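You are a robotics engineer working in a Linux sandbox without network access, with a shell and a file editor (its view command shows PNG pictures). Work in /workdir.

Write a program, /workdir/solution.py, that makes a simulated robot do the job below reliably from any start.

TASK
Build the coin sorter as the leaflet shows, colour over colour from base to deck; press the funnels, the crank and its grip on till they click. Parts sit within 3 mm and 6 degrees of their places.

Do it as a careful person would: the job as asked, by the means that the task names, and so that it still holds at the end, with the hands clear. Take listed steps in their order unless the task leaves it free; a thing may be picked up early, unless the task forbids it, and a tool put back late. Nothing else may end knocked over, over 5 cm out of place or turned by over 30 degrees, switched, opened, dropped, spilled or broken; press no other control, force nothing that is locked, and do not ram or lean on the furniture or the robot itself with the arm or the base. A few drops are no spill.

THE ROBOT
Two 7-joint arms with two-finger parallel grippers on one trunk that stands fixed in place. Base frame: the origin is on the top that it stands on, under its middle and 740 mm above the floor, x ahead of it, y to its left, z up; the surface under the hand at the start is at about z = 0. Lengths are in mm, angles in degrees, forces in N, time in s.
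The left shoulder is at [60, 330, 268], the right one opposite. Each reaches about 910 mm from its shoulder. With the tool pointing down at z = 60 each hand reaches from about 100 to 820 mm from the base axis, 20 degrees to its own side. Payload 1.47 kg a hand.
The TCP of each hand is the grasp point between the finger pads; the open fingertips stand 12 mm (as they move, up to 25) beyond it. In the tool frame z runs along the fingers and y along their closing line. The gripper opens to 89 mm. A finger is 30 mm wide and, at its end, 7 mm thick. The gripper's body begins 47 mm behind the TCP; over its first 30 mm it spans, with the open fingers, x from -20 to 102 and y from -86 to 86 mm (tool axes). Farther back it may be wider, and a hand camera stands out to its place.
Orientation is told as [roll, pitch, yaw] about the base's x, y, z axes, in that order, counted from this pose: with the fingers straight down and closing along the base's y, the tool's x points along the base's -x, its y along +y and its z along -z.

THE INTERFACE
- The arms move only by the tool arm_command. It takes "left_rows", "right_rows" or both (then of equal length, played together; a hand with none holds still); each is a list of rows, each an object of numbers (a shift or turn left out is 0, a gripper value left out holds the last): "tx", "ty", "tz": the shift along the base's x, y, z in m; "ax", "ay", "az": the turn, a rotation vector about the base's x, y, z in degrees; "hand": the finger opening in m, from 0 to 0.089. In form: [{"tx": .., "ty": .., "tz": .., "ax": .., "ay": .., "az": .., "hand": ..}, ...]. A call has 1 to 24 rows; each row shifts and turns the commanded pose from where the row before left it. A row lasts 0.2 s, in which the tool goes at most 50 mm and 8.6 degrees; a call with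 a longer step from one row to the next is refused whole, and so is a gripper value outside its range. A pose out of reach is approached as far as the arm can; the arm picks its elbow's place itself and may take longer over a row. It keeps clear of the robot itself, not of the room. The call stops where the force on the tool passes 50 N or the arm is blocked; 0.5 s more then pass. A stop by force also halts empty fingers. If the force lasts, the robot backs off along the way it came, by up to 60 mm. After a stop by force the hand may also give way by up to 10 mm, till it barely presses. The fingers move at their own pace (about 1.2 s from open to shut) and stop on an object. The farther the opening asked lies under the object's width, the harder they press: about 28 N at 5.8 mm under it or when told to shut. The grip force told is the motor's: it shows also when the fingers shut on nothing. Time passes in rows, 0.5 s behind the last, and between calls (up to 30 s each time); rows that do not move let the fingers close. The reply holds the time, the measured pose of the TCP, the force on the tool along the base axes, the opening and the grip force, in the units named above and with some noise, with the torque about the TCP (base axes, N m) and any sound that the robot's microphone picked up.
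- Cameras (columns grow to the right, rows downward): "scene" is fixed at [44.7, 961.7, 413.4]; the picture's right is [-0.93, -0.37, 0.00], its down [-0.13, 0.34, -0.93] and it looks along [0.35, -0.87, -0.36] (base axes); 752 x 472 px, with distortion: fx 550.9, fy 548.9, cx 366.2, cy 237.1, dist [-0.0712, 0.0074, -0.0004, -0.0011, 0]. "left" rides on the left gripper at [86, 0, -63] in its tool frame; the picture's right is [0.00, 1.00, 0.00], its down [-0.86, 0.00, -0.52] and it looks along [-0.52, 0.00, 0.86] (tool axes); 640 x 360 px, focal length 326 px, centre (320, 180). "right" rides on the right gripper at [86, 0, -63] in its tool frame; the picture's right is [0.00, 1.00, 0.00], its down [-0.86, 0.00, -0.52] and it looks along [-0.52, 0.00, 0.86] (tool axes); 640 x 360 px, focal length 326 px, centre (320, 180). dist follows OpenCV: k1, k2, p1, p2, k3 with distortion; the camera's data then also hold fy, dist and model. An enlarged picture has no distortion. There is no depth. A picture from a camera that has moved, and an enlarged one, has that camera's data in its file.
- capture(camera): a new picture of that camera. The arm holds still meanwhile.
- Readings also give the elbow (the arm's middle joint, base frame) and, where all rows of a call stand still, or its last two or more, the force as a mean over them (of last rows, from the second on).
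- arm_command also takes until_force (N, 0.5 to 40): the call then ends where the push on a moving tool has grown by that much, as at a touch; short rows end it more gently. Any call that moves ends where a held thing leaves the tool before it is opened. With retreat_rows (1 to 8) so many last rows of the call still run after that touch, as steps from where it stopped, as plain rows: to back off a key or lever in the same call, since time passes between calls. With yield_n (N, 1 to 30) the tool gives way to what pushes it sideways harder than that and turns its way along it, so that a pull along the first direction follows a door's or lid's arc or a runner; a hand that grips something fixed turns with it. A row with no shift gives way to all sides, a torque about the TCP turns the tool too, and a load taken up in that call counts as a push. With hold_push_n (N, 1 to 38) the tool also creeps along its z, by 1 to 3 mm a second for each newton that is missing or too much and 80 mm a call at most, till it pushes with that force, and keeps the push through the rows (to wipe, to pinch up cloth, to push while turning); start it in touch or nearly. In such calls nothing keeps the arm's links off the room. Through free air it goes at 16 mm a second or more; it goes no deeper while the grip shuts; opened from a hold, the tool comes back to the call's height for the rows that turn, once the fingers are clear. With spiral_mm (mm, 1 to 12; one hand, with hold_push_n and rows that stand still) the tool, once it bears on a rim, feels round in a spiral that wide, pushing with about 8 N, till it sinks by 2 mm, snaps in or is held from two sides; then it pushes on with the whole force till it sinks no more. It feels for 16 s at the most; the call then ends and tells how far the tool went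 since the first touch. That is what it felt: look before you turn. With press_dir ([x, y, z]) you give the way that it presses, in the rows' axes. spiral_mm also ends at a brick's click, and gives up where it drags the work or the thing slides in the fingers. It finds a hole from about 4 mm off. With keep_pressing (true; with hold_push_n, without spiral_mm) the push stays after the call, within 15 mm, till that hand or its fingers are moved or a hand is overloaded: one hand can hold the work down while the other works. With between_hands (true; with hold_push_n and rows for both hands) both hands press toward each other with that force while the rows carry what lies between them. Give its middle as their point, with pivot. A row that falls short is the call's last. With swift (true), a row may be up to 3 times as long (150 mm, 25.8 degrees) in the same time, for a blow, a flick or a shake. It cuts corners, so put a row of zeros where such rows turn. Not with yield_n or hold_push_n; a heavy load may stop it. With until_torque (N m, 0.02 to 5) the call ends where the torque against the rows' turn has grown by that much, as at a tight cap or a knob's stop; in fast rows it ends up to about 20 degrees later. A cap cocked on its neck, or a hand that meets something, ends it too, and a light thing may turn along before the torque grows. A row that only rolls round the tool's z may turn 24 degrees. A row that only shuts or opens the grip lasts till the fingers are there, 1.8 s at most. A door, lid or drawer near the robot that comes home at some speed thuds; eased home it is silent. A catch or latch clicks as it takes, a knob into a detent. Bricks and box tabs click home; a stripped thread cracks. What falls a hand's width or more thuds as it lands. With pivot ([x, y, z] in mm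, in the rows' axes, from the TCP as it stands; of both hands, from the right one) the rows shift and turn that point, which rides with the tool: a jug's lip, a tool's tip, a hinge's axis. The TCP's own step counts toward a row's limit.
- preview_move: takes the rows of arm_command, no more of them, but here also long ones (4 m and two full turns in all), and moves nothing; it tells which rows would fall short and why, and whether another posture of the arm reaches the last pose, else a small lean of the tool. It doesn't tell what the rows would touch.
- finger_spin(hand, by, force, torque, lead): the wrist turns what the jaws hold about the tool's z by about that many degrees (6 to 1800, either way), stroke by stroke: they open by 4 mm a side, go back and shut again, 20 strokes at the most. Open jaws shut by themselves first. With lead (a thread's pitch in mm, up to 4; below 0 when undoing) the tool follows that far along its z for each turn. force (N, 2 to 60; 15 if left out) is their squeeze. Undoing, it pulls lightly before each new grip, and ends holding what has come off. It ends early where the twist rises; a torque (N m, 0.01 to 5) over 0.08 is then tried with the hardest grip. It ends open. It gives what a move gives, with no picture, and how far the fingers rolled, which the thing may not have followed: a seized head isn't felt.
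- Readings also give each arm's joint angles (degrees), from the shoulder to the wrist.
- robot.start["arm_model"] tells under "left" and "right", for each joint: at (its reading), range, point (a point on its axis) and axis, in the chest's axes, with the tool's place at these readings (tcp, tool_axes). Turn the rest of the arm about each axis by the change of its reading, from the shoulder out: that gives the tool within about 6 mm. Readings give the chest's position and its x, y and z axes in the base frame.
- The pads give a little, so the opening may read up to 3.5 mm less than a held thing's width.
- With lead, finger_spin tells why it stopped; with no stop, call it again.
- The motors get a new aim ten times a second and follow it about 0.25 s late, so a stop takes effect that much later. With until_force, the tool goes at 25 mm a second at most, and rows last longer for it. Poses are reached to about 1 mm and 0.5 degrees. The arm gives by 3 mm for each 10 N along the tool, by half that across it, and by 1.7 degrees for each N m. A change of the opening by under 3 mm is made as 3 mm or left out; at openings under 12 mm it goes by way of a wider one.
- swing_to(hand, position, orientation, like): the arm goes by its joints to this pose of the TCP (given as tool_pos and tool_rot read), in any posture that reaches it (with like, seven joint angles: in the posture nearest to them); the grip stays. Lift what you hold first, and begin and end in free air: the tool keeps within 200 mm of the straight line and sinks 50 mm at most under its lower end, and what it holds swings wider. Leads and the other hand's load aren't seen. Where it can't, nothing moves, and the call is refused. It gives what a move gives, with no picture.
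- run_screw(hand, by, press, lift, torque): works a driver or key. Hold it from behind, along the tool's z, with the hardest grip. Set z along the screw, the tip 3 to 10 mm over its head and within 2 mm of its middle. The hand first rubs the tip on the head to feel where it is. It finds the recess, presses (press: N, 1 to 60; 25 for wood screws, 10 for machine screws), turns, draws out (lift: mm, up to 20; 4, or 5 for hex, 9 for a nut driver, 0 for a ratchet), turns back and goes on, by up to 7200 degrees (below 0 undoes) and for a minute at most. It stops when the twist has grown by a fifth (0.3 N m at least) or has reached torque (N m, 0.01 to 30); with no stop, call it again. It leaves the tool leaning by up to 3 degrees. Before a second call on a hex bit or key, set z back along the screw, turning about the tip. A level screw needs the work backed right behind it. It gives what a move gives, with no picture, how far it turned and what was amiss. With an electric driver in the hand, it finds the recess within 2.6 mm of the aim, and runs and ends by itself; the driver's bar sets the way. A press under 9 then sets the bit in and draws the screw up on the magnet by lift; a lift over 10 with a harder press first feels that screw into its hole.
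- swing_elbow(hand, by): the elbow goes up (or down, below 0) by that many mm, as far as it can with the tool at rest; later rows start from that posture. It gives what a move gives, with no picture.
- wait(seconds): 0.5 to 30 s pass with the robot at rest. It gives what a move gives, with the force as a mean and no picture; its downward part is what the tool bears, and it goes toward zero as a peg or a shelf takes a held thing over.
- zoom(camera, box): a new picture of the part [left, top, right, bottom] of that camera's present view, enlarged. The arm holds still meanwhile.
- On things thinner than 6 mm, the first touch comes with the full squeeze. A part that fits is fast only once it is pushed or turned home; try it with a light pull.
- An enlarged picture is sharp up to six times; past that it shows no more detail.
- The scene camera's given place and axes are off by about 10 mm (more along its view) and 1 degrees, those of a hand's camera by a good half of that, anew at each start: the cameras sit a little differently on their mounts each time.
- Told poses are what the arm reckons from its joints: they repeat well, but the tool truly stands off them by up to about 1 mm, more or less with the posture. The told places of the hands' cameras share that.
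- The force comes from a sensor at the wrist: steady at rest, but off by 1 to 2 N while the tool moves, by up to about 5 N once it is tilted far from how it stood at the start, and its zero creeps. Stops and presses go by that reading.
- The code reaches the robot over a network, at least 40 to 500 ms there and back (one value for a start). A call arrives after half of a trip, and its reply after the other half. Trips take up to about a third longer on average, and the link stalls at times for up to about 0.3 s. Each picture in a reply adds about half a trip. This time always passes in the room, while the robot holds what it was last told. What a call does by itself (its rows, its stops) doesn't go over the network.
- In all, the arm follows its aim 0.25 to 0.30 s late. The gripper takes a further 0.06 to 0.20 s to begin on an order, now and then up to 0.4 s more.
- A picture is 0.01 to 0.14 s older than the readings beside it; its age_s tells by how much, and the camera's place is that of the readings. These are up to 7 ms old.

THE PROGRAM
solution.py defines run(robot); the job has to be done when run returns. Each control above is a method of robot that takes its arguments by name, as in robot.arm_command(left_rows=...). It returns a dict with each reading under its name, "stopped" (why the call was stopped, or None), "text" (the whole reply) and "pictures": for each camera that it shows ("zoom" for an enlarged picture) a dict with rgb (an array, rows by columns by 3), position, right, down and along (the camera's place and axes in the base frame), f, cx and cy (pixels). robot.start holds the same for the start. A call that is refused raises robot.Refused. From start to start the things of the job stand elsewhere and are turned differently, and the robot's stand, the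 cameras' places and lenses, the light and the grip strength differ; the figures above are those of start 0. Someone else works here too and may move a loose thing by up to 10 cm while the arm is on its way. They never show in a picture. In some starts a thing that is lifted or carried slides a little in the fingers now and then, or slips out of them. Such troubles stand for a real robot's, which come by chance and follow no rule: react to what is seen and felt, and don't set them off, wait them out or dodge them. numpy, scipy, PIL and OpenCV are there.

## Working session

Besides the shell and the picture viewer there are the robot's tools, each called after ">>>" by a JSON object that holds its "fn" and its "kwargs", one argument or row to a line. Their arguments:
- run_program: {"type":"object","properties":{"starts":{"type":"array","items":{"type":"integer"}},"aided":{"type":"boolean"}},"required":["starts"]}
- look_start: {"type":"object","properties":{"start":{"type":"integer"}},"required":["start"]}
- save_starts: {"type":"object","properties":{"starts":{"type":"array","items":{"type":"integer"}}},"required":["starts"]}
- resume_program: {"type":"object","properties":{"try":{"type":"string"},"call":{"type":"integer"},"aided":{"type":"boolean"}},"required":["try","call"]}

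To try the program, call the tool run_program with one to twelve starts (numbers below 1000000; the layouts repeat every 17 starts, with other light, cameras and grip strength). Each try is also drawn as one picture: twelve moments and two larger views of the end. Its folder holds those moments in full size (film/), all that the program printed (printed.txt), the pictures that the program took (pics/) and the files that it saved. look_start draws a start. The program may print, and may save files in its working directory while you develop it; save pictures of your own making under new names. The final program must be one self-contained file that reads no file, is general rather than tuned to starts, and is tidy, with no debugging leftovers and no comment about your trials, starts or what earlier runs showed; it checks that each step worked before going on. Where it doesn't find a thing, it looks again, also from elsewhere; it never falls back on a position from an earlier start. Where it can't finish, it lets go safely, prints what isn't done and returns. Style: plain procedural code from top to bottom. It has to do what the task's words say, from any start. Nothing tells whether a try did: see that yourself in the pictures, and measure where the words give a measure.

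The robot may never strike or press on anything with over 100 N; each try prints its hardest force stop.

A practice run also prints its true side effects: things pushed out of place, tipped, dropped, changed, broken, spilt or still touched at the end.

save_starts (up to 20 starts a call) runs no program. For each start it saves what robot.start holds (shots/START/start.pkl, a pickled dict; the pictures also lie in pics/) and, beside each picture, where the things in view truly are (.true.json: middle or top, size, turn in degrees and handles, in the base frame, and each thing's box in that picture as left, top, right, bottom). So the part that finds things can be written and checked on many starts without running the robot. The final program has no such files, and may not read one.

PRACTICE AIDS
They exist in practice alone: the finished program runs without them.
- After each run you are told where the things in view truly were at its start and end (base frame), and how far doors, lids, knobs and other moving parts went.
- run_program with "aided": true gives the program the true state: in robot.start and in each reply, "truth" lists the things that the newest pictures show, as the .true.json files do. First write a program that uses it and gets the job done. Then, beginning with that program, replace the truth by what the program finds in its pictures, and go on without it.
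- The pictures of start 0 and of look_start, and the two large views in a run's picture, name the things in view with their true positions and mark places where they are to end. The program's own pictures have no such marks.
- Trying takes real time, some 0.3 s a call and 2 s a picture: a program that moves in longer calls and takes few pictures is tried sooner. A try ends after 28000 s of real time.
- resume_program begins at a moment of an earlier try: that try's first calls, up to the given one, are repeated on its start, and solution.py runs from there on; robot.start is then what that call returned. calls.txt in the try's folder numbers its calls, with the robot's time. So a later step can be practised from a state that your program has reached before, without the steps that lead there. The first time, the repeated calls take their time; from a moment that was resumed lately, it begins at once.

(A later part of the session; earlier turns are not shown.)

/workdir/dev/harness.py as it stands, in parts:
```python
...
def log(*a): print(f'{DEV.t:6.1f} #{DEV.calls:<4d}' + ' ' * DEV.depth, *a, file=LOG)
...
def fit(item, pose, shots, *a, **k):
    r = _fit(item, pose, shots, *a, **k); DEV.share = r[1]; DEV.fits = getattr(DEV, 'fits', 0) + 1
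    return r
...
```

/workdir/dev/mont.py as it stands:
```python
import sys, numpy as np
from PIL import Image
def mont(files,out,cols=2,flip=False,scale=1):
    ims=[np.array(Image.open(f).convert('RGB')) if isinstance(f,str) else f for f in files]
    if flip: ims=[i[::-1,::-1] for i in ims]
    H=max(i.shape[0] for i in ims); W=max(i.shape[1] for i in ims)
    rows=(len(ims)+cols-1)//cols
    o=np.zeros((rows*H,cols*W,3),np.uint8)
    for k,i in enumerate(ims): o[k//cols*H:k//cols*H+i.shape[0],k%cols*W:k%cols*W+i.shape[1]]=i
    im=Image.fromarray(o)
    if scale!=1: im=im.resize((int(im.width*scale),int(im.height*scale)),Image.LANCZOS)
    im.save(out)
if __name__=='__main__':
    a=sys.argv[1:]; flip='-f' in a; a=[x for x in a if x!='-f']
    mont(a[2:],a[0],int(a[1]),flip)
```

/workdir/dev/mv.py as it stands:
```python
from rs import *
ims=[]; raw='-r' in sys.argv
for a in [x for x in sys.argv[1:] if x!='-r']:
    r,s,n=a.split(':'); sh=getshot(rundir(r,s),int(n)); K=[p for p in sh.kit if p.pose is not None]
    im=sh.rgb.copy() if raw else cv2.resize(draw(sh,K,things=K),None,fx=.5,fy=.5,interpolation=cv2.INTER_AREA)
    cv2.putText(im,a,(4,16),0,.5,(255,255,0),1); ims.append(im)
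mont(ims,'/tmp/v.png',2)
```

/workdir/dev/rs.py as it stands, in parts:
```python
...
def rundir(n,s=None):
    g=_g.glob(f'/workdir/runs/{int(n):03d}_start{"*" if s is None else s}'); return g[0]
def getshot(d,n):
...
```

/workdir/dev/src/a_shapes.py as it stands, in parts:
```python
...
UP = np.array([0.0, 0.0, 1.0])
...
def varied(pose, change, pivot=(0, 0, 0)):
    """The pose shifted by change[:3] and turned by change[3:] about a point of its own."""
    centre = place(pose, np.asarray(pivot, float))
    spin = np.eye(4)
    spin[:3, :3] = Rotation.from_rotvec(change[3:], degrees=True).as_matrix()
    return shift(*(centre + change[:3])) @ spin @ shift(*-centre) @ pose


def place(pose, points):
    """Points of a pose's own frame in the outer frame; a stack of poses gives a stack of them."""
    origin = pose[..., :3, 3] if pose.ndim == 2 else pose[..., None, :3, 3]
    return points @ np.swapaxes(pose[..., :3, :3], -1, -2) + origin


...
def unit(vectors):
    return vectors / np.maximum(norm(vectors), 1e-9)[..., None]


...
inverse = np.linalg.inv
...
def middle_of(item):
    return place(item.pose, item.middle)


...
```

```bash
cd /workdir/runs; awk '/> do_step pillar/{c++} c>=1' 017_start111/log.txt | grep -v "bear" | cut -c1-200 | head -70; grep -n "inspect pillar\|find pillar" 017_start113/log.txt | cut -c1-200
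```

```text
 724.5 #428  > do_step pillar
 724.5 #428   plan_transfer pillar = plan right c44 tool <[ 406.7 -168.   107.7] z[   0    0 -100] a70.0> q[ -0. -15.  24. 138.   7.  56. -51.]  [3s]
 733.1 #432   follow pillar shot75 = True q0.86 <[ 406.9 -167.9    9.2] z[  0   0 100] a-110.0> 
 736.9 #435   follow pillar shot76 = True q0.89 <[ 406.8 -168.1    8.7] z[  0   0 100] a-110.0> 
 749.8 #442   carry right = <[198.4  79.9   9.2] z[  0   0 100] a-54.4> [ 25. -10.  44. 124.   8.  64. -60.] 
 756.2 #445   measure_load shot77 d [ 0.4 -0.3 -0.4] [-0.4  0.1  0. ] share 0.83 fits 1 w 18.0
 756.2 #445   measure_anchor base = True 0.80 <[282.2 140.5   0.1] z[  0   0 100] a-9.2> 
 760.8 #448       | arm_command stopped in row 8 (right hand): touch 
 775.2 #462   push_home <[199.5  79.8 108.1] z[   0   -1 -100] a125.5> = True <[199.4  79.9 109.2] z[   0   -1 -100] a125.5> 
 780.7 #467   measure_anchor base = True 0.80 <[282.4 140.4  -0.2] z[  0   0 100] a-9.4> 
 780.7 #467   sits_right pillar (shot78) = True q0.78 off [-0.4  0.2  0.7] (0.78,0.01) 
 780.7 #467  > do_step pillar
 780.7 #467   plan_transfer pillar = plan right c42 tool <[407.  -35.8 108. ] z[   0    0 -100] a99.3> q[-31.  -1.  71. 124.   1.  57. -60.]  [2s]
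 787.7 #471   follow pillar shot79 = True q0.78 <[406.6 -35.7   9.1] z[  0   0 100] a-80.7> 
 791.5 #474   follow pillar shot80 = True q0.78 <[406.8 -35.9   9.5] z[  0   0 100] a-80.7> 
 803.2 #481   carry right = <[342.5  56.5   8.8] z[  0   0 100] a-54.4> [ -7.   4.  62. 114.  -4.  65. -69.] 
 808.8 #484   measure_load shot81 d [ 0.1 -0.2  0.5] [-0.   0.2  0. ] share 0.67 fits 1 w 17.7
 808.8 #484   measure_anchor base = True 0.83 <[281.9 140.3  -0.1] z[  0   0 100] a-9.4> 
 818.1 #491   push_home <[342.1  57.  109. ] z[   0   -1 -100] a125.6> = True <[342.5  56.7 110.2] z[   0   -1 -100] a125.6> 
 823.8 #496   measure_anchor base = True 0.99 <[282.  140.4  -0.1] z[  0   0 100] a-9.4> 
 823.8 #496   sits_right pillar (shot82) = True q0.61 off [0.3 0.1 0.2] (0.33,0.01) 
 823.8 #496  > do_step pillar
 823.8 #496   plan_transfer pillar = plan right c51 tool <[ 406.9 -233.9  107.9] z[   0    0 -100] a71.5> q[ -7. -20.  21. 142.   8.  57. -63.]  
 831.4 #500   follow pillar shot83 = True q0.89 <[ 406.9 -233.8    8.8] z[  0   0 100] a-108.5> 
 835.2 #503   follow pillar shot84 = True q0.87 <[ 406.8 -234.3    8.7] z[  0   0 100] a-108.5> 
 848.6 #510   carry right = <[366.  200.5   8.8] z[  0   0 100] a-54.4> [ 52.  29.  11.  77.  -5.  75. -63.] 
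 855.0 #513   measure_load shot85 d [ 0.1 -0.2 -0.1] [-0.2  0.3  0. ] share 0.80 fits 1 w 18.0
 855.0 #513   measure_anchor base = True 0.83 <[281.9 140.1  -0.2] z[  0   0 100] a-9.5> 
 860.2 #516       | arm_command stopped in row 9 (right hand): touch 
 863.5 #519   push_home <[366.4 200.2 107.8] z[   0   -1 -100] a125.4> = True <[366.8 200.7 108.2] z[   0   -1 -100] a125.4> 
 869.1 #524   measure_anchor base = True 0.88 <[282.  139.8  -0.3] z[  0   0 100] a-9.4> 
 869.1 #524   sits_right pillar (shot86) = True q0.68 off [0.3 0.5 0.2] (0.57,0.02) 
 869.1 #524  > do_step pillar
 869.1 #524   plan_transfer pillar = plan right c53 tool <[ 406.6 -101.9  108. ] z[   0    0 -100] a71.2> q[-35. -19.  64. 131.  20.  59. -54.]  [2s]
 876.7 #528   follow pillar shot87 = True q0.85 <[ 407.1 -102.1    8.6] z[  0   0 100] a-108.8> 
 880.5 #531   follow pillar shot88 = True q0.92 <[ 407.  -102.1    8.4] z[  0   0 100] a-108.8> 
 893.3 #538   carry right = <[221.9 223.8   8.7] z[  0   0 100] a-69.4> [ 44.  25.  38.  88. -15.  72. -27.] 
 898.9 #541   measure_load shot89 d [ 2.4 -0.2 -2.7] [-0.2 -0.9 -0. ] share 0.85 fits 1 w 18.0
 898.9 #541   measure_anchor base = True 0.81 <[282.5 139.9  -0.2] z[  0   0 100] a-9.4> 
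 904.1 #544       | arm_command stopped in row 10 (right hand): touch 
 918.6 #558   push_home <[223.7 221.4 105.3] z[  -1    1 -100] a110.6> = False <[223.3 223.9 108. ] z[  -1    1 -100] a110.6> 
 921.7 #561   measure_load shot90 d [ 0.7 -0.1 -0.9] [ 0.2 -0.7  0. ] share 0.85 fits 1 w 18.0
 921.7 #561   measure_anchor base = True 0.84 <[282.2 140.   -0.2] z[  0   0 100] a-9.4> 
 926.8 #564       | arm_command stopped in row 10 (right hand): touch 
 941.3 #578   push_home <[223.7 220.3 104.3] z[  -1    3 -100] a110.6> = False <[223.4 222.8 108. ] z[  -1    3 -100] a110.6> 
 944.4 #581   measure_load shot91 d [-0.2 -0.1  0.2] [0.1 0.  0. ] share 0.84 fits 1 w 18.0
 944.4 #581   measure_anchor base = True 0.85 <[282.3 139.7  -0.2] z[  0   0 100] a-9.4> 
 949.5 #584       | arm_command stopped in row 10 (right hand): touch 
 964.0 #598   push_home <[223.8 220.3 104.5] z[  -1    3 -100] a110.6> = False <[223.1 223.1 107.9] z[  -1    3 -100] a110.7> 
 967.1 #601   measure_load shot92 d [-0.1 -0.  -0.1] [ 0.  -0.4  0. ] share 0.84 fits 1 w 18.0
 967.1 #601   measure_anchor base = True 0.85 <[282.5 140.   -0.1] z[  0   0 100] a-9.3> 
 971.4 #604       | arm_command stopped in row 6 (right hand): touch 
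 985.8 #618   push_home <[225.5 220.4 104.4] z[  -1    3 -100] a110.7> = False <[225.4 221.4 119.8] z[  -1    3 -100] a110.7> 
 988.5 #621   measure_load shot93 d [-0.4 -0.   0. ] [ 0.1 -0.8  0. ] share 0.80 fits 1 w 18.0
 988.5 #621   measure_anchor base = True 0.85 <[282.6 139.8  -0.1] z[  0   0 100] a-9.3> 
 993.6 #624       | arm_command stopped in row 10 (right hand): touch 
1008.1 #638   push_home <[222.5 220.  104.4] z[  -1    5 -100] a110.7> = False <[221.9 222.5 107.8] z[  -1    5 -100] a110.7> 
1011.2 #641   measure_load shot94 d [-0.   0.1 -0.1] [-0.3 -0.2 -0.1] share 0.81 fits 1 w 18.0
1011.2 #641   measure_anchor base = True 0.86 <[282.4 140.   -0.2] z[  0   0 100] a-9.3> 
1016.3 #644       | arm_command stopped in row 10 (right hand): touch 
1030.8 #658   push_home <[224.1 221.6 104.2] z[  -2    5 -100] a110.7> = False <[223.2 223.  107.5] z[  -2    5 -100] a110.6> 
1033.9 #661   measure_load shot95 d [-0.4 -0.  -0.1] [ 0.1 -0.9  0. ] share 0.82 fits 1 w 18.0
1033.9 #661   measure_anchor base = True 0.86 <[282.3 139.9  -0.2] z[  0   0 100] a-9.3> 
1038.1 #664       | arm_command stopped in row 6 (right hand): touch 
1052.6 #678   push_home <[224.  218.2 104.1] z[  -2    6 -100] a110.7> = False <[223.  219.8 119.4] z[  -2    6 -100] a110.7> 
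1052.6 #678  do_step pillar !! the pillar does not go in
1052.6 #678  > withdraw right
1055.6 #680  > put_back right
1055.6 #680   spare_places pillar = ([ 460. -360.    0.],[ 360. -360.    0.],[ 140. -120.    0.])  
1059.5 #682   carry right = <[ 407.  -102.1    8.4] z[  0   0 100] a-138.8> [ 30. -14.   3. 133.   1.  58.  -9.] 
15: 117.1 #63   find pillar 1-8 (0.75,<[406.3 -35.5  12.6] z[  0   0 100] a5.6>) [2s]
16: 117.1 #63   find pillar 1-8 (0.55,<[407.5 -98.6   4.6] z[  0   0 100] a4.5>) [2s]
17: 117.1 #63   find pillar 1-8 (0.58,<[431.8 -47.1  -1.9] z[  0   0 100] a-7.9>) [2s]
18: 117.1 #63   find pillar 1-8 (0.55,<[ 404.8 -233.9   10.6] z[  0   2 100] a12.5>) [2s]
23: 175.8 #82   inspect pillar = True shot24 q0.72 <[407.5 -36.    8.6] z[  0   0 100] a-2.3> 
24: 184.9 #88   inspect pillar = True shot26 q0.68 <[ 407.  -102.2    8.8] z[  0   0 100] a-4.9> 
25: 194.7 #94   inspect pillar = True shot28 q0.42 <[434.6  -5.7   9. ] z[  -1 -100    0] a89.7> 
26: 205.0 #100  inspect pillar = True shot30 q0.80 <[ 407.1 -234.4    7.8] z[  0   0 100] a-4.8> 
```

```bash
cd /workdir/runs; awk '/> do_step pillar/{c++} c>=1' 017_start107/log.txt | grep -v "bear" | cut -c1-200 | head -90
```

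```text
1087.2 #628  > do_step pillar
1087.2 #628   plan_transfer pillar = plan right c39 tool <[ 406.3 -337.2  106.4] z[   0    0 -100] a-92.0> q[ -4. -22.   2. 145.   1.  57.  90.]  
1094.9 #632   follow pillar shot121 = True q0.84 <[ 405.4 -336.9    6.6] z[  0   0 100] a88.0> 
1098.8 #635   follow pillar shot122 = True q0.85 <[ 405.2 -337.6    7.5] z[  0   0 100] a88.0> 
1110.8 #642   carry right = <[471.3 -16.6   8.7] z[  0   0 100] a135.7> [ 15.  10.  24. 105.  -4.  66.  85.] 
1116.3 #645   measure_load shot123 d [ 0.9  0.7 -0.8] [ 0.2 -0.4 -0. ] share 0.83 fits 1 w 17.8
1116.3 #645   measure_anchor base = True 0.83 <[381.3  35.   -0.3] z[  0   0 100] a105.6> 
1122.4 #649   push_home <[471.1 -14.5 106.8] z[   0    0 -100] a-44.5> = True <[471.5 -14.4 107. ] z[   0   -1 -100] a-44.5> 
1128.1 #654   measure_anchor base = True 0.78 <[381.2  34.9  -0.4] z[  0   0 100] a105.6> 
1128.1 #654   sits_right pillar (shot124) = True q0.83 off [-0.  -0.2 -0.8] (0.83,0.01) 
1128.1 #654  > do_step pillar
1128.1 #654   plan_transfer pillar = plan right c39 tool <[ 409.4 -205.3  107.1] z[   0    0 -100] a-75.0> q[ -7. -18.  26. 140.   9.  57.  87.]  [2s]
1134.6 #658   follow pillar shot125 = True q0.87 <[ 408.5 -204.9    7.5] z[  0  -1 100] a105.0> 
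1138.5 #661   follow pillar shot126 = True q0.90 <[ 408.6 -205.6    8.9] z[  0  -1 100] a105.0> 
1151.6 #668   carry right = <[431.9 124.8   8.6] z[  0   0 100] a150.6> [ 31.  25.  26.  85. -11.  72.  87.] 
1158.0 #671   measure_load shot127 d [-1.2  0.5  2.1] [ 0.1  0.8 -0. ] share 0.84 fits 1 w 17.8
1158.0 #671   measure_anchor base = True 0.78 <[380.7  33.9  -0.7] z[  0   0 100] a105.6> 
1167.4 #677   push_home <[433.5 123.6 109.3] z[  -2    0 -100] a-29.6> = True <[433.6 124.  107.9] z[  -2    0 -100] a-29.5> 
1173.2 #682   measure_anchor base = True 0.81 <[380.3  34.4  -0.9] z[  0   0 100] a105.6> 
1173.2 #682   sits_right pillar (shot128) = False q0.88 off [ 0.8  0.5 -2.7] (2.84,0.01) 
1183.7 #688   measure_anchor base = True 0.80 <[380.2  34.9  -0.9] z[  0   0 100] a105.6> 
1183.7 #688   sits_right pillar (shot129,shot130) = True q0.78 off [ 0.4 -0.5 -0.5] (0.74,0.02) 
1183.7 #688  > do_step pillar
1183.7 #688   plan_transfer pillar = plan right c51 tool <[ 407.9 -271.4  106.6] z[   0    0 -100] a91.6> q[  4. -20.   6. 144.   2.  57. -84.]  
1190.1 #692   follow pillar shot131 = True q0.93 <[ 408.  -270.2    8. ] z[  0   0 100] a-88.4> 
1193.9 #695   follow pillar shot132 = True q0.84 <[ 408.3 -270.8    7.7] z[  0   0 100] a-88.4> 
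1207.3 #702   carry right = <[290.3  85.6   8.2] z[  0   0 100] a15.6> [  72.    1.  -11.  115.    0.   64. -135.] 
1211.4 #703      | arm_command stopped in row 5 (right hand): the held thing left the tool 
1211.4 #703  do_step pillar !! the right hand was stopped on its way
1211.4 #703  > withdraw right
1216.6 #707  > locate pillar
1227.2 #713   check_loose_parts  = None ['pillar'] 
1227.2 #713   find pillar 133-134 (0.59,<[290.   87.9  18.4] z[  0   0 100] a15.1>) [3s]
1239.2 #719   inspect pillar = False shot136 q0.18 <[290.   87.9  18.4] z[  0   0 100] a15.1> [3s]
1239.2 #719   find pillar 133-134 (0.41,<[229.8 184.9   6.6] z[100  -1   0] a89.1>) [3s]
1252.0 #725   inspect pillar = False shot138 q0.34 <[229.8 184.9   9. ] z[100  -1   0] a-0.9> 
1252.0 #725   find pillar 133-134 (0.39,<[182.1 186.    6.8] z[100  -2   0] a88.9>) [3s]
1270.5 #733   inspect pillar = False shot140 q0.38 <[182.1 186.    9. ] z[100  -2   0] a178.9> 
1309.4 #760   check_loose_parts  = None ['pillar'] 
1309.4 #760   find pillar 141-148 (0.37,<[499.7 415.7  30.6] z[  -1 -100    0] a-0.3>) [19s]
1338.9 #766   inspect pillar = True shot150 q0.63 <[508.9 414.1   9. ] z[   0 -100    0] a89.9> 
1338.9 #766  locate pillar = True  [42s]
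1338.9 #766  > do_step pillar
1338.9 #766   plan_transfer pillar = plan right c50 tool <[ 410.7 -139.5  106.9] z[   0    0 -100] a175.2> q[  27.  -11.    2.  135.    0.   56. -147.]  [2s]
1350.2 #771   follow pillar shot151 = True q0.91 <[ 410.8 -138.7    6.5] z[  0   0 100] a-4.8> 
1354.2 #774   follow pillar shot152 = True q0.86 <[ 410.6 -138.7    7.2] z[  0   0 100] a-4.8> 
1367.1 #781   carry right = <[329.5 -55.1   8.1] z[  0   0 100] a15.6> [  45.  -16.    1.  133.    0.   64. -150.] 
1372.7 #784   measure_load shot153 d [0.7 0.9 3.3] [-1.1  8.5  0.7] share 0.63 fits 3 w 17.5
1372.7 #784   measure_anchor base = True 0.78 <[381.5  35.6  -0.5] z[  0   0 100] a105.6> 
1376.9 #787       | arm_command stopped in row 4 (right hand): touch 
1391.6 #801   push_home <[324.5 -56.  110.4] z[ 15   2 -99] a-164.2> = False <[325.5 -54.3 132. ] z[ 15   2 -99] a-164.3> 
1394.0 #804   measure_load shot154 d [ 0.3 -0.3  1.9] [ 0.8  1.7 -0.6] share 0.70 fits 1 w 17.5
1394.0 #804   measure_anchor base = True 0.67 <[381.2  35.5  -0.4] z[  0   0 100] a105.6> 
1398.1 #807       | arm_command stopped in row 5 (right hand): touch 
1412.9 #821   push_home <[322.9 -56.8 112.2] z[ 17   4 -98] a-164.4> = False <[323.5 -54.3 131.7] z[ 17   4 -98] a-164.3> 
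1415.4 #824   measure_load shot155 d [ 0.3 -0.   0.2] [ 0.1  2.4 -0.1] share 0.68 fits 1 w 17.5
1415.4 #824   measure_anchor base = True 0.69 <[381.4  35.7  -0.3] z[  0   0 100] a105.7> 
1419.5 #827       | arm_command stopped in row 5 (right hand): touch 
1434.2 #841   push_home <[321.6 -57.2 112.1] z[ 21   5 -98] a-164.3> = False <[322.4 -55.6 131.3] z[ 21   5 -98] a-164.4> 
1436.8 #844   measure_load shot156 d [ 0.5 -0.   0. ] [ 0.5  2.1 -0.5] share 0.73 fits 1 w 17.5
1436.8 #844   measure_anchor base = True 0.68 <[381.4  35.4  -0.4] z[  0   0 100] a105.6> 
1440.8 #847       | arm_command stopped in row 5 (right hand): touch 
1455.5 #861   push_home <[321.6 -58.1 111.8] z[ 25   7 -97] a-164.5> = False <[322.5 -56.7 131. ] z[ 24   7 -97] a-164.6> 
1458.0 #864   measure_load shot157 d [ 0.4 -0.1 -0.2] [ 0.2  1.  -0.2] share 0.71 fits 1 w 17.5
1458.0 #864   measure_anchor base = True 0.70 <[381.4  35.5  -0.5] z[  0   0 100] a105.6> 
1462.0 #867       | arm_command stopped in row 5 (right hand): touch 
1476.8 #881   push_home <[318.3 -58.3 111.4] z[ 26   8 -96] a-164.6> = False <[319.  -57.3 130.4] z[ 26   8 -96] a-164.7> 
1479.3 #884   measure_load shot158 d [ 0.8  0.  -1.4] [ 0.1 -1.1 -0.1] share 0.72 fits 1 w 17.5
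1479.3 #884   measure_anchor base = True 0.70 <[381.5  35.6  -0.5] z[  0   0 100] a105.7> 
1483.3 #887       | arm_command stopped in row 4 (right hand): touch 
1498.2 #901   push_home <[321.9 -56.3 110.4] z[ 24   8 -97] a-164.7> = False <[322.9 -55.1 131.1] z[ 24   7 -97] a-164.6> 
1500.7 #904   measure_load shot159 d [ 0.3  0.  -0.2] [-0.1  0.8  0.1] share 0.69 fits 1 w 17.5
1500.7 #904   measure_anchor base = True 0.68 <[381.7  35.6  -0.4] z[  0   0 100] a105.7> 
1504.7 #907       | arm_command stopped in row 4 (right hand): touch 
1519.5 #921   push_home <[321.9 -59.4 110.4] z[ 26   8 -96] a-164.6> = False <[322.4 -58.2 130.6] z[ 25   7 -97] a-164.6> 
1519.5 #921  do_step pillar !! the pillar does not go in
1519.5 #921  > withdraw right
1522.5 #923  > put_back right
1522.5 #923   spare_places pillar = ([340. 580.   0.],[440. 580.   0.],[ 140. -120.    0.])  
1525.3 #924   carry right = <[ 410.6 -138.7    7.2] z[  0   0 100] a-49.8> [ 36. -15.   2. 133. -17.  63. -84.] 
1526.5 #926   measure_load shot160 d [ 0.4 -0.2 -0.5] [-0.4  1.   0.5] share 0.62 fits 1 w 17.5
1533.3 #928      | arm_command stopped in row 4 (right hand): touch 
1538.8 #933   follow pillar shot161 = False q0.40 <[ 410.6 -137.6   28.2] z[  0  -1 100] a-49.9> 
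1538.8 #933  > locate pillar
1549.4 #939   check_loose_parts  = None ['pillar'] 
1549.4 #939   find pillar 162-163 (0.56,<[340.7 -55.4  29.4] z[ 64 -77   0] a39.6>) [3s]
1560.2 #945   inspect pillar = True shot165 q0.76 <[341.8 -55.2  29.5] z[ 63 -78   0] a-51.1> 
1560.2 #945  locate pillar = True  [6s]
1560.2 #945  > do_step pillar
1560.2 #945   plan_transfer pillar = None  
```

```bash
cd /workdir/dev; export OMP_NUM_THREADS=1; python mv.py 17:107:127 17:107:153 17:107:154 17:107:157 17:107:135 17:107:136 17:107:149 17:107:161; cp /tmp/v.png /tmp/v1.png; python mv.py 17:113:27 17:113:28 17:113:85 17:113:104 17:113:1 17:113:2
```

```text
(no output)
```

View /tmp/v1.png

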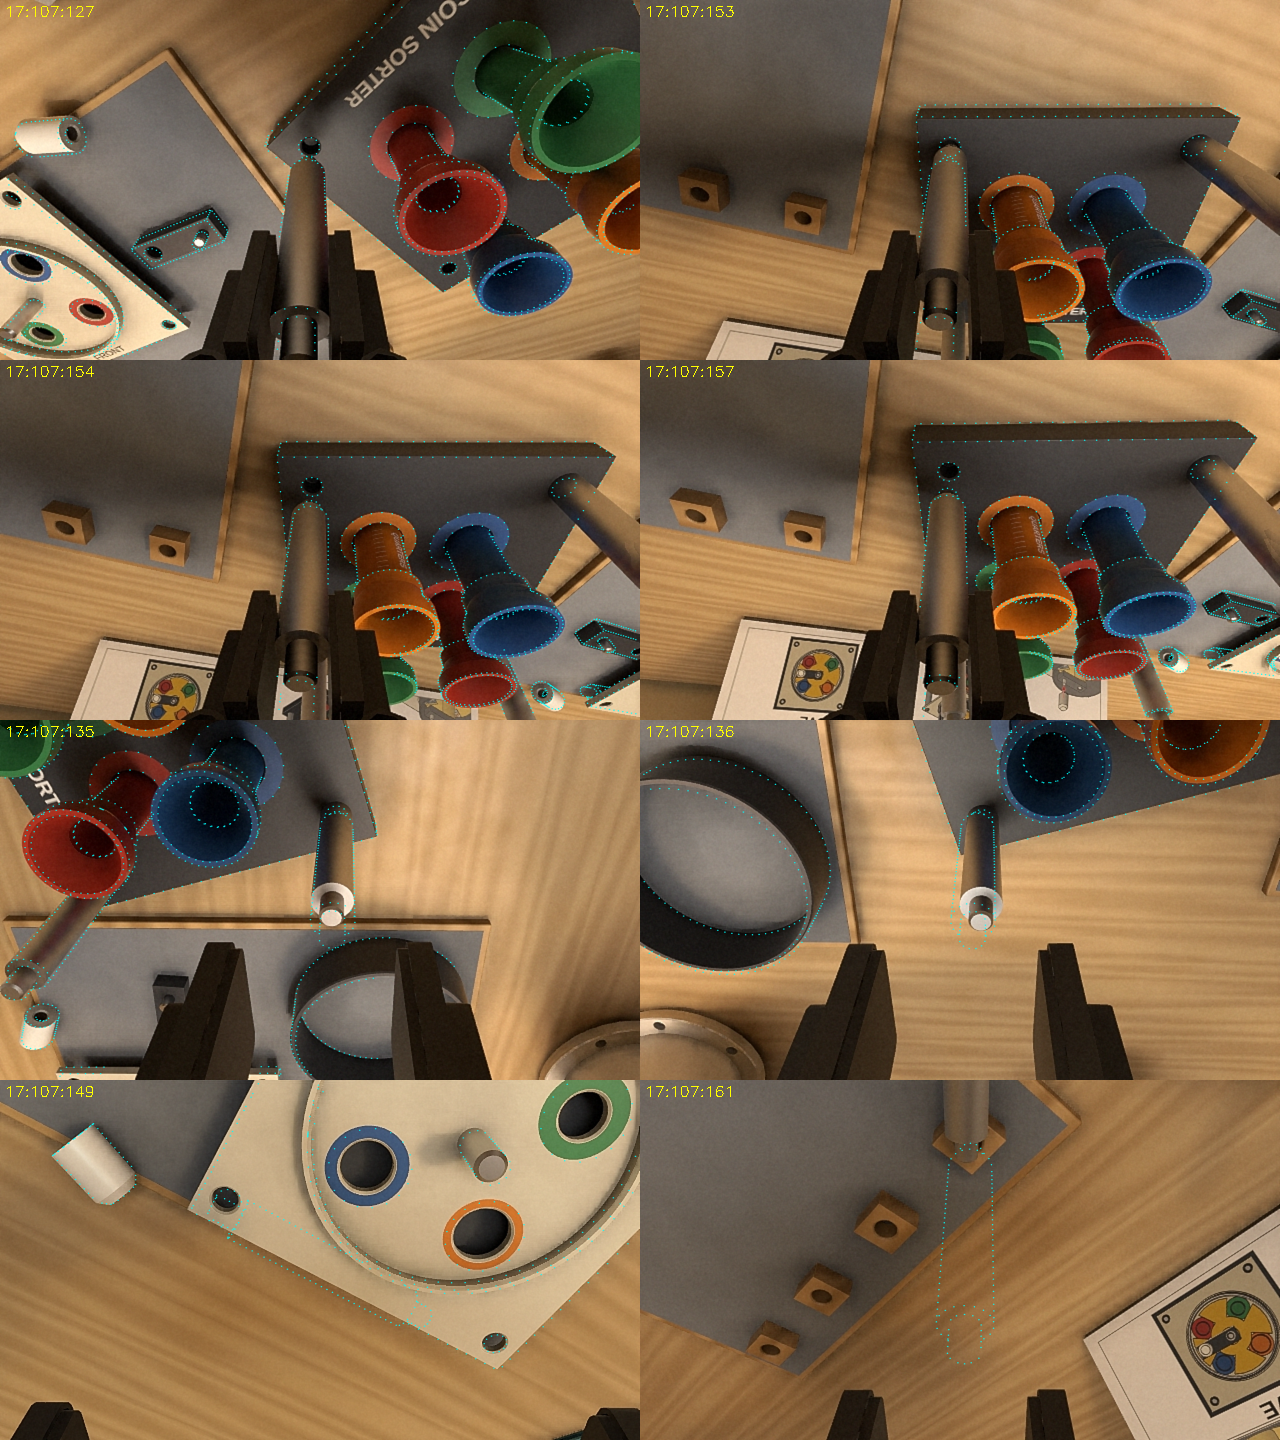

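View /tmp/v.png

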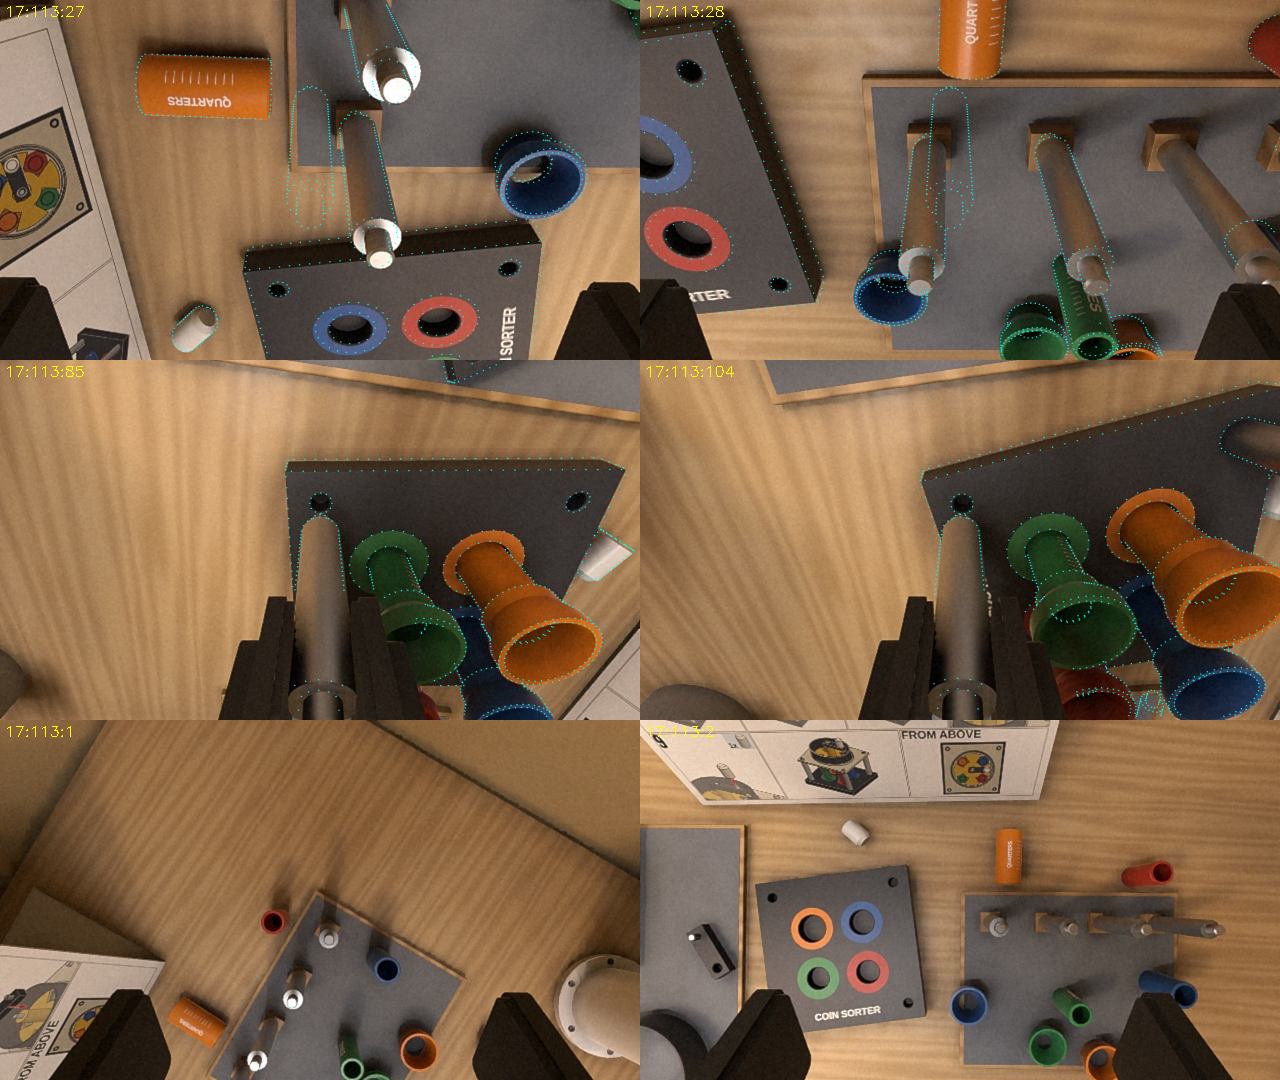

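```bash
cd /workdir/runs; for d in 016_* 017_*; do echo "$d: $(grep -c '> do_step' $d/log.txt) steps; $(grep -A1 'left the tool' $d/log.txt | grep '!!' | sed 's/.*#[0-9]* *//' | cut -c1-60 | tr '\n' ';')"; done; echo; cat 01[67]_*/log.txt | grep measure_load | python3 -c "
import sys,re,numpy as np
for l in sys.stdin:
    m=re.search(r'd \[(.*?)\] \[(.*?)\] share (\S+) fits (\d+)',l); d=np.array(m[1].split(),float); r=np.array(m[2].split(),float)
    if np.abs(d).max()>2 or np.abs(r).max()>3 or float(m[3])<.55: print(l.strip()[:120])
" | head -70
```

```text
016_start0: 0 steps; 
016_start1: 5 steps; 
016_start2: 17 steps; 
016_start4: 18 steps; 
016_start5: 19 steps; press green funnel !! the right hand was stopped on its way;press green funnel !! the right hand was stopped on its way;do_step pillar !! the right hand was stopped on its way;
016_start6: 0 steps; 
017_start102: 22 steps; 
017_start103: 17 steps; 
017_start106: 19 steps; 
017_start107: 24 steps; do_step red tube !! the right hand was stopped on its way;do_step blue tube !! the right hand was stopped on its way;do_step pillar !! the right hand was stopped on its way;
017_start108: 18 steps; 
017_start109: 14 steps; 
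017_start110: 23 steps; carry left !! the left arm was stopped on its way;
017_start111: 22 steps; do_step orange tube !! the right hand was stopped on its way;carry left !! the left arm was stopped on its way;
017_start112: 19 steps; do_step crank !! the left hand was stopped on its way;
017_start113: 19 steps; 

844.1 #453   measure_load shot73 d [-1.9  0.5  2.3] [0.3 1.  0. ] share 0.84 fits 1 w 18.0
1283.2 #699   measure_load shot111 d [ 0.1 -0.2 -2.2] [ 0.5 -0.9  0.4] share 0.70 fits 1 w 22.0
219.1 #110   measure_load shot31 d [ 1.7  0.1 -1.6] [0.  0.4 0.3] share 0.43 fits 10 w 24.4
333.1 #189   measure_load shot41 d [ 0.8  0.1 -2.4] [ 0.5 -1.2  0. ] share 0.69 fits 1 w 27.4
972.1 #656   measure_load shot93 d [-0.  0.  0.] [-0.1 -0.2  0. ] share 0.21 fits 10 w 11.8
862.7 #558   measure_load shot91 d [ 0.4 -0.2 -0. ] [ 0.1 -0.5  0.1] share 0.19 fits 10 w 12.0
913.8 #594   measure_load shot97 d [ 1.3 -0.4  3.3] [-0.2 -0.3  0. ] share 0.87 fits 1 w 4.3
1220.0 #821   measure_load shot125 d [0. 0. 0.] [0. 0. 0.] share 0.00 fits 10 w 22.0
1258.8 #846   measure_load shot129 d [ 0.8  0.1 -0.1] [ 0.  -0.1 -0.2] share 0.14 fits 10 w 22.0
573.8 #326   measure_load shot71 d [-2.3  0.6  3.2] [ 0.5  1.6 -0. ] share 0.63 fits 1 w 42.9
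1073.7 #659   measure_load shot121 d [ 0.1 -0.4  0.4] [ 0.3 -0.5  0.2] share 0.22 fits 10 w 12.1
1254.6 #789   measure_load shot139 d [ 0.2 -0.7  0.9] [ 0.   3.6 -0.7] share 0.73 fits 1 w 20.7
549.6 #288   measure_load shot69 d [-0.9 -0.4  1.4] [-0.1 -3.2  0.4] share 0.93 fits 1 w 24.1
946.2 #522   measure_load shot111 d [ 1.2  0.8 -3.9] [-0.1 -2.4  0.1] share 0.88 fits 1 w 42.3
1158.0 #671   measure_load shot127 d [-1.2  0.5  2.1] [ 0.1  0.8 -0. ] share 0.84 fits 1 w 17.8
1372.7 #784   measure_load shot153 d [0.7 0.9 3.3] [-1.1  8.5  0.7] share 0.63 fits 3 w 17.5
2421.4 #1618  measure_load shot166 d [-1.3  0.1  2.4] [-0.5 -2.5  0.1] share 0.71 fits 2 w 20.7
898.9 #541   measure_load shot89 d [ 2.4 -0.2 -2.7] [-0.2 -0.9 -0. ] share 0.85 fits 1 w 18.0
1060.7 #684   measure_load shot96 d [-4.2  0.   3.4] [ 0.1 -0.1  0. ] share 0.90 fits 1 w 18.0
1103.6 #708   measure_load shot100 d [ 2.4 -0.2 -2.4] [-0.1 -1.  -0. ] share 0.84 fits 1 w 17.7
1274.5 #857   measure_load shot107 d [-2.7  0.1  2.9] [-0.1  1.6  0. ] share 0.81 fits 1 w 17.7
1317.7 #881   measure_load shot111 d [-2.1 -0.3  2. ] [ 0.   0.8 -0. ] share 0.89 fits 1 w 18.0
848.9 #482   measure_load shot85 d [ 2.   0.7 -2.3] [ 0.4 -0.7 -0. ] share 0.86 fits 1 w 18.0
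```

```bash
cd /workdir/dev; cat dv.py; cat > t15.py <<'E'
from rs import *
import re
def ml(item, shot, verbose=False):
    pivot = place(inverse(item.pose) @ shot.tool, 12 * UP)
    closing = shot.tool[:3, 1]
    aside = unit(np.cross(closing, UP)); axes = np.c_[aside, closing, np.cross(aside, closing)]
    out=[]
    H=[(0,0,[0.3,0.4,0.3,0.5,0.5,1.5],0)]+[(s,0,[0.4,0.4,2,0.5,0.5,1.5],0.05) for s in (2,5,8,11,14,18)]+[(s,t,[2,0.4,2,0.7,3,1.5],0.15) for s in (0,6) for t in (0,8,-8,18,-18)]
    for slide,tilt,slack,pen in H:
        guess = varied(item.pose, np.r_[-slide * UP, tilt * closing], pivot)
        pose, share = fit(item, guess, [shot], slack, axes=axes, widths=(10, 7, 5, 3, 2, 1.5))
        d=axes.T@(place(pose,item.middle)-middle_of(item)); r=axes.T@Rotation.from_matrix((pose@inverse(item.pose))[:3,:3]).as_rotvec(degrees=True)
        out.append((share-pen,share,slide,tilt,d,r))
        if verbose: print(slide,tilt,f'{share:.2f}',d.round(1),r.round(1))
    return out
if __name__=='__main__':
  if len(sys.argv)>1:
    for a in sys.argv[1:]:
        r,s,n=a.split(':'); sh=getshot(rundir(r,s),int(n)); print(a); ml(sh.kit[sh.D['load']],sh,True)
  else:
    for d in sorted(glob.glob('/workdir/runs/017*')):
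        txt=open(d+'/log.txt').read()
        for n in re.findall(r'carry \w+ = <.*\n.*measure_load shot(\d+)',txt):
            sh=getshot(d,int(n)); it=sh.kit[sh.D['load']]
            o=ml(it,sh); b=max(o,key=first)
            if b is not o[0] or np.abs(b[4]).max()>1.3 or b[1]<.55: print(d[-3:],n,it.name,f'tight {o[0][1]:.2f}',o[0][4].round(1),f'best {b[1]:.2f}',b[2:4],b[4].round(1),b[5].round(1),flush=True)
E
export OMP_NUM_THREADS=1; python t15.py 17:107:153 17:113:85 17:111:89; time python t15.py
```

```text
import glob,pickle,json,sys,time
import numpy as np
np.set_printoptions(precision=2,suppress=True,linewidth=200)
for _f in sorted(glob.glob('/workdir/dev/src/*.py')): exec(compile(open(_f).read(),_f,'exec'))
from mont import mont
STARTS=[35,36,37,38,39,40,41,43,44,47,49,50]
def load(s):
    D=pickle.load(open(f"/workdir/runs/011_start{s}/shots.pkl","rb"))
    for S in D["cal"].values():
        d=np.mean([(x.told@inverse(CAMERA)-x.later)[:3,3] for x in S],0)
        for x in S: x.tool=x.later
        for x in D['survey']:
            if x.arm is S[0].arm: x.tool=shift(*-d)@x.told@inverse(CAMERA)
    return D
NAMES={'dime':'green','cent':'red','nickel':'blue','quarter':'orange'}
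def truth_name(n):
    w=n.split()
    if w[0] in NAMES: return NAMES[w[0]]+' '+w[-1]
    return {'sorter base':'base','sorter pillar':'pillar','sorting deck':'deck','sorter crank':'crank','crank grip':'grip','coin sorter leaflet':'leaflet'}.get(n,n)
def truth_kit(truth):
    kit=make_kit()
    for t in truth:
        n=truth_name(t['name']); p=next((p for p in kit if p.name==n and p.pose is None),None)
        if p is None: continue
        p.truth=t
        R=turn(2,t['yaw'])
        if t['tilt']>60: R=R@turn(0,90)
        p.pose=shift(*t['centre'])@R@shift(*-p.middle)
        if t['tilt']==0: p.pose[2,3]=t['foot_top_z'][0]
    return kit
def draw(shot,items,k=2,things=(),im=None,col=(0,255,255)):
    if im is None: im=cv2.resize(shot.rgb,None,fx=k,fy=k,interpolation=cv2.INTER_CUBIC)
    for it in items:
        if it.pose is None: continue
        P,_=shown_contours(shot,it,it.pose,[t for t in things if t is not it and t.pose is not None])
        for u in (project(shot,place(it.pose,P))+.5)*k-.5: cv2.circle(im,(int(u[0]*16),int(u[1]*16)),12,col,-1,cv2.LINE_AA,4)
    return im
def loadcal(s):
    D=load(s); D['kit']=kit=truth_kit(D['truth'])
    for h,S in D['cal'].items():
        pose=kit[0].pose
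        for w in((24,16,12,8),(8,5,3,2,1.5)): pose,q=fit(kit[0],pose,S,[5,5,.01,.01,.01,3],widths=w,mount_slack=[6,6,8,1,1,1])
    return D
def prep(s):
    D=loadcal(s)
    for h in HANDS: balance_white(D['arms'][h],[x for x in D['survey'] if x.arm.name==h])
    return D
def err(p,pose,truth):
    c=place(pose,p.middle); T=[t for t in truth if truth_name(t['name'])==p.name]
    if not T: return f'at {c.round()} ax{pose[:3,2].round(1)}'
    t=min(T,key=lambda t:norm(c-t['centre'])); d=c-t['centre']
    tl=angle_between(pose[:3,2],UP); yw=(np.degrees(np.arctan2(pose[1,0],pose[0,0]))-t['yaw']+p.period/2)%p.period-p.period/2 if p.period else 0
    return ('BAD' if norm(d)>4 else '')+f"{d.round(0).astype(int)}"+(f" t{tl:.0f}/{t['tilt']}" if tl>2 or t['tilt'] else '')+(f' y{yw:.0f}' if abs(yw)>1.5 else '')
17:107:153
0 0 0.49 [-0.2  0.6  0. ] [0.8 0.4 0. ]
2 0 0.54 [-0.5  0.6 -1.3] [0.9 0.5 0. ]
5 0 0.50 [-0.5  0.7 -4.3] [0.7 0.2 0. ]
8 0 0.49 [-0.3  0.6 -7.6] [ 0.9  0.4 -0. ]
11 0 0.72 [ -0.8   1.  -11.2] [0.2 1.3 0.1]
14 0 0.84 [ -0.8   1.  -13.8] [0.2 0.5 0. ]
18 0 0.70 [ -0.3   0.9 -17.4] [ 0.1 -0.6 -0. ]
0 0 0.57 [-2.3  0.7  0.6] [ 1.  -0.4  0. ]
0 8 0.63 [-0.7  0.9 -3.4] [ 1.2  8.5 -0.7]
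0 -8 0.52 [-0.3  0.9  3. ] [ 0.7 -6.1  0.4]
0 18 0.34 [-10.5   0.5   2.6] [ 0.5 20.9 -0.6]
0 -18 0.46 [ 6.4 -0.7  1.6] [ -0.9 -12.9  -0.7]
6 0 0.58 [-2.2  0.7 -6.6] [ 1.4  2.4 -0.1]
6 8 0.60 [-0.8  0.9 -6.5] [ 1.2  6.6 -0.6]
6 -8 0.52 [-1.3  0.7 -5.5] [ 0.9 -2.5  0.3]
6 18 0.33 [-9.   0.7 -4.3] [ 0.8 18.9 -0.8]
6 -18 0.50 [ 6.7 -0.7 -5.4] [ -0.8 -12.5  -0.7]
17:113:85
0 0 0.82 [-0.2  0.6  0.2] [-0.4  0.4  0. ]
2 0 0.70 [-0.5  0.7 -0.6] [-0.4 -0.4  0.1]
5 0 0.69 [-0.3  0.6 -1.9] [-0.5 -0.7  0.1]
8 0 0.62 [-0.1  0.6 -3.4] [-0.5 -0.6  0.1]
11 0 0.48 [ -1.    0.6 -11.9] [-0.6 -0.1  0.1]
14 0 0.54 [ -1.    0.6 -13.7] [-0.5 -0.1  0.1]
18 0 0.53 [ -0.9   0.5 -18.5] [-0.6 -0.6  0.2]
0 0 0.86 [-2.   0.7  2.3] [-0.4 -0.7  0. ]
0 8 0.55 [-2.   0.7 -3.4] [-0.2  8.6  0.1]
0 -8 0.86 [-1.8  0.7  2.2] [-0.4 -0.7 -0.1]
0 18 0.36 [-11.7  -0.5   0.9] [-1.7 17.4  1.9]
0 -18 0.53 [ 6.9 -0.3 -0.8] [-1.5 -9.3 -1.3]
6 0 0.70 [-2.5  0.7 -3.2] [-0.4 -4.6  0.1]
6 8 0.54 [-1.   0.5 -6.3] [-0.1  8.2  0. ]
6 -8 0.66 [-2.2  0.6 -3.3] [-0.1 -4.4  0. ]
6 18 0.29 [-7.3 -0.2 -6.5] [-0.6 21.4  0.7]
6 -18 0.41 [ 2.1 -0.1 -7. ] [ -0.8 -11.7  -0.7]
17:111:89
0 0 0.75 [-0.2 -0.2  0.3] [ 0.2  0.4 -0. ]
2 0 0.72 [-0.5 -0.2 -0.2] [ 0.2 -0.3 -0. ]
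5 0 0.65 [-0.2 -0.2 -1.3] [ 0.2 -0.7 -0. ]
8 0 0.59 [-0.2 -0.2 -3.2] [ 0.3 -0.3 -0. ]
11 0 0.49 [-0.6 -0.1 -7.1] [ 0.2 -0.1  0. ]
14 0 0.44 [ -0.7  -0.1 -12.9] [-0.1 -0.1  0. ]
18 0 0.49 [ -0.7  -0.  -17.9] [-0.2  0.2  0. ]
0 0 0.85 [-2.4 -0.2  2.7] [ 0.2 -0.9  0. ]
0 8 0.53 [-3.  -0.2 -2.1] [ 0.3  8.1 -0.1]
0 -8 0.78 [-2.7 -0.2  2.1] [ 0.1 -1.8  0. ]
0 18 0.28 [-10.8   0.4   0.8] [ 1.  15.8 -1. ]
0 -18 0.63 [-3.1 -0.2  2. ] [ 0.  -3.5  0.1]
6 0 0.67 [-2.7 -0.2 -0.3] [ 0.  -3.2  0.1]
6 8 0.50 [-2.5 -0.2 -5.6] [ 0.3  6.9 -0.1]
6 -8 0.65 [-2.7 -0.2 -1.9] [ 0.  -4.4  0.1]
6 18 0.29 [-7.6  0.2 -6. ] [ 1.1 23.9 -1.4]
6 -18 0.56 [-2.8 -0.2 -4.7] [-0.1 -7.1 -0.1]
102 91 deck tight 0.52 [-0.4 -0.2  0. ] best 0.52 (0, 0) [-0.4 -0.2  0. ] [-0.1 -0.5 -0.1]
102 97 hopper ring tight 0.53 [-1.1 -0.9 -1.3] best 0.87 (5, 0) [-1.2 -0.3 -3.4] [ 0.2 -0.3 -0. ]
102 125 grip tight 0.00 [0. 0. 0.] best 0.21 (18, 0) [ -0.2  -0.1 -14.8] [-0.1 -0.1 -0. ]
102 129 grip tight 0.54 [ 0.2  0.1 -0.4] best 0.54 (0, 0) [ 0.2  0.1 -0.4] [-0.1 -0.2 -0. ]
106 139 grip tight 0.58 [ 0.4 -0.8 -0.5] best 0.75 (0, -8) [ 0.6 -0.8 -0.5] [-0.4  3.  -0.1]
107 69 green tube tight 0.66 [ 0.4 -0.3  0.1] best 0.85 (2, 0) [ 1.6 -0.3 -0.3] [ 0.1 -0.5  0. ]
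107 111 red funnel tight 0.55 [0.4 0.5 1. ] best 0.88 (0, 0) [-2.2  0.8  3.4] [ 0.1 -2.4  0. ]
107 127 pillar tight 0.77 [-0.1  0.6 -0.5] best 0.83 (2, 0) [ 0.4  0.6 -1.3] [-0.2  0.3 -0. ]
107 153 pillar tight 0.49 [-0.2  0.6  0. ] best 0.84 (14, 0) [ -0.8   1.  -13.8] [0.2 0.5 0. ]
110 135 grip tight 0.59 [-0.1  0.2 -0.1] best 0.74 (0, -8) [-2.1  0.3  2.2] [ 0.3 -5.9  0.2]
110 150 grip tight 0.47 [ 0.  -0.2  0.1] best 0.70 (0, -8) [-1.3 -0.8  0.5] [-0.3 -5.8 -0.2]
110 161 grip tight 0.61 [ 0.  -0.9 -0.1] best 0.83 (0, -8) [-1.7 -0.8  1.2] [-0.2 -6.2 -0.1]
111 65 red funnel tight 0.68 [-0.1 -0.2 -0.1] best 0.74 (2, 0) [ 0.2 -0.2 -0.4] [0.2 0.4 0. ]
111 96 pillar tight 0.71 [ 0.7 -0.2  0. ] best 0.90 (0, 0) [ 4.   0.  -3.7] [-0.1 -0.1 -0. ]
111 145 crank tight 0.62 [ 0.1 -0.1 -0.2] best 0.67 (2, 0) [ 0.6 -0.2 -1. ] [-0.3  1.9 -0.2]
real	0m57.530s
user	0m56.874s
sys	0m0.336s
```

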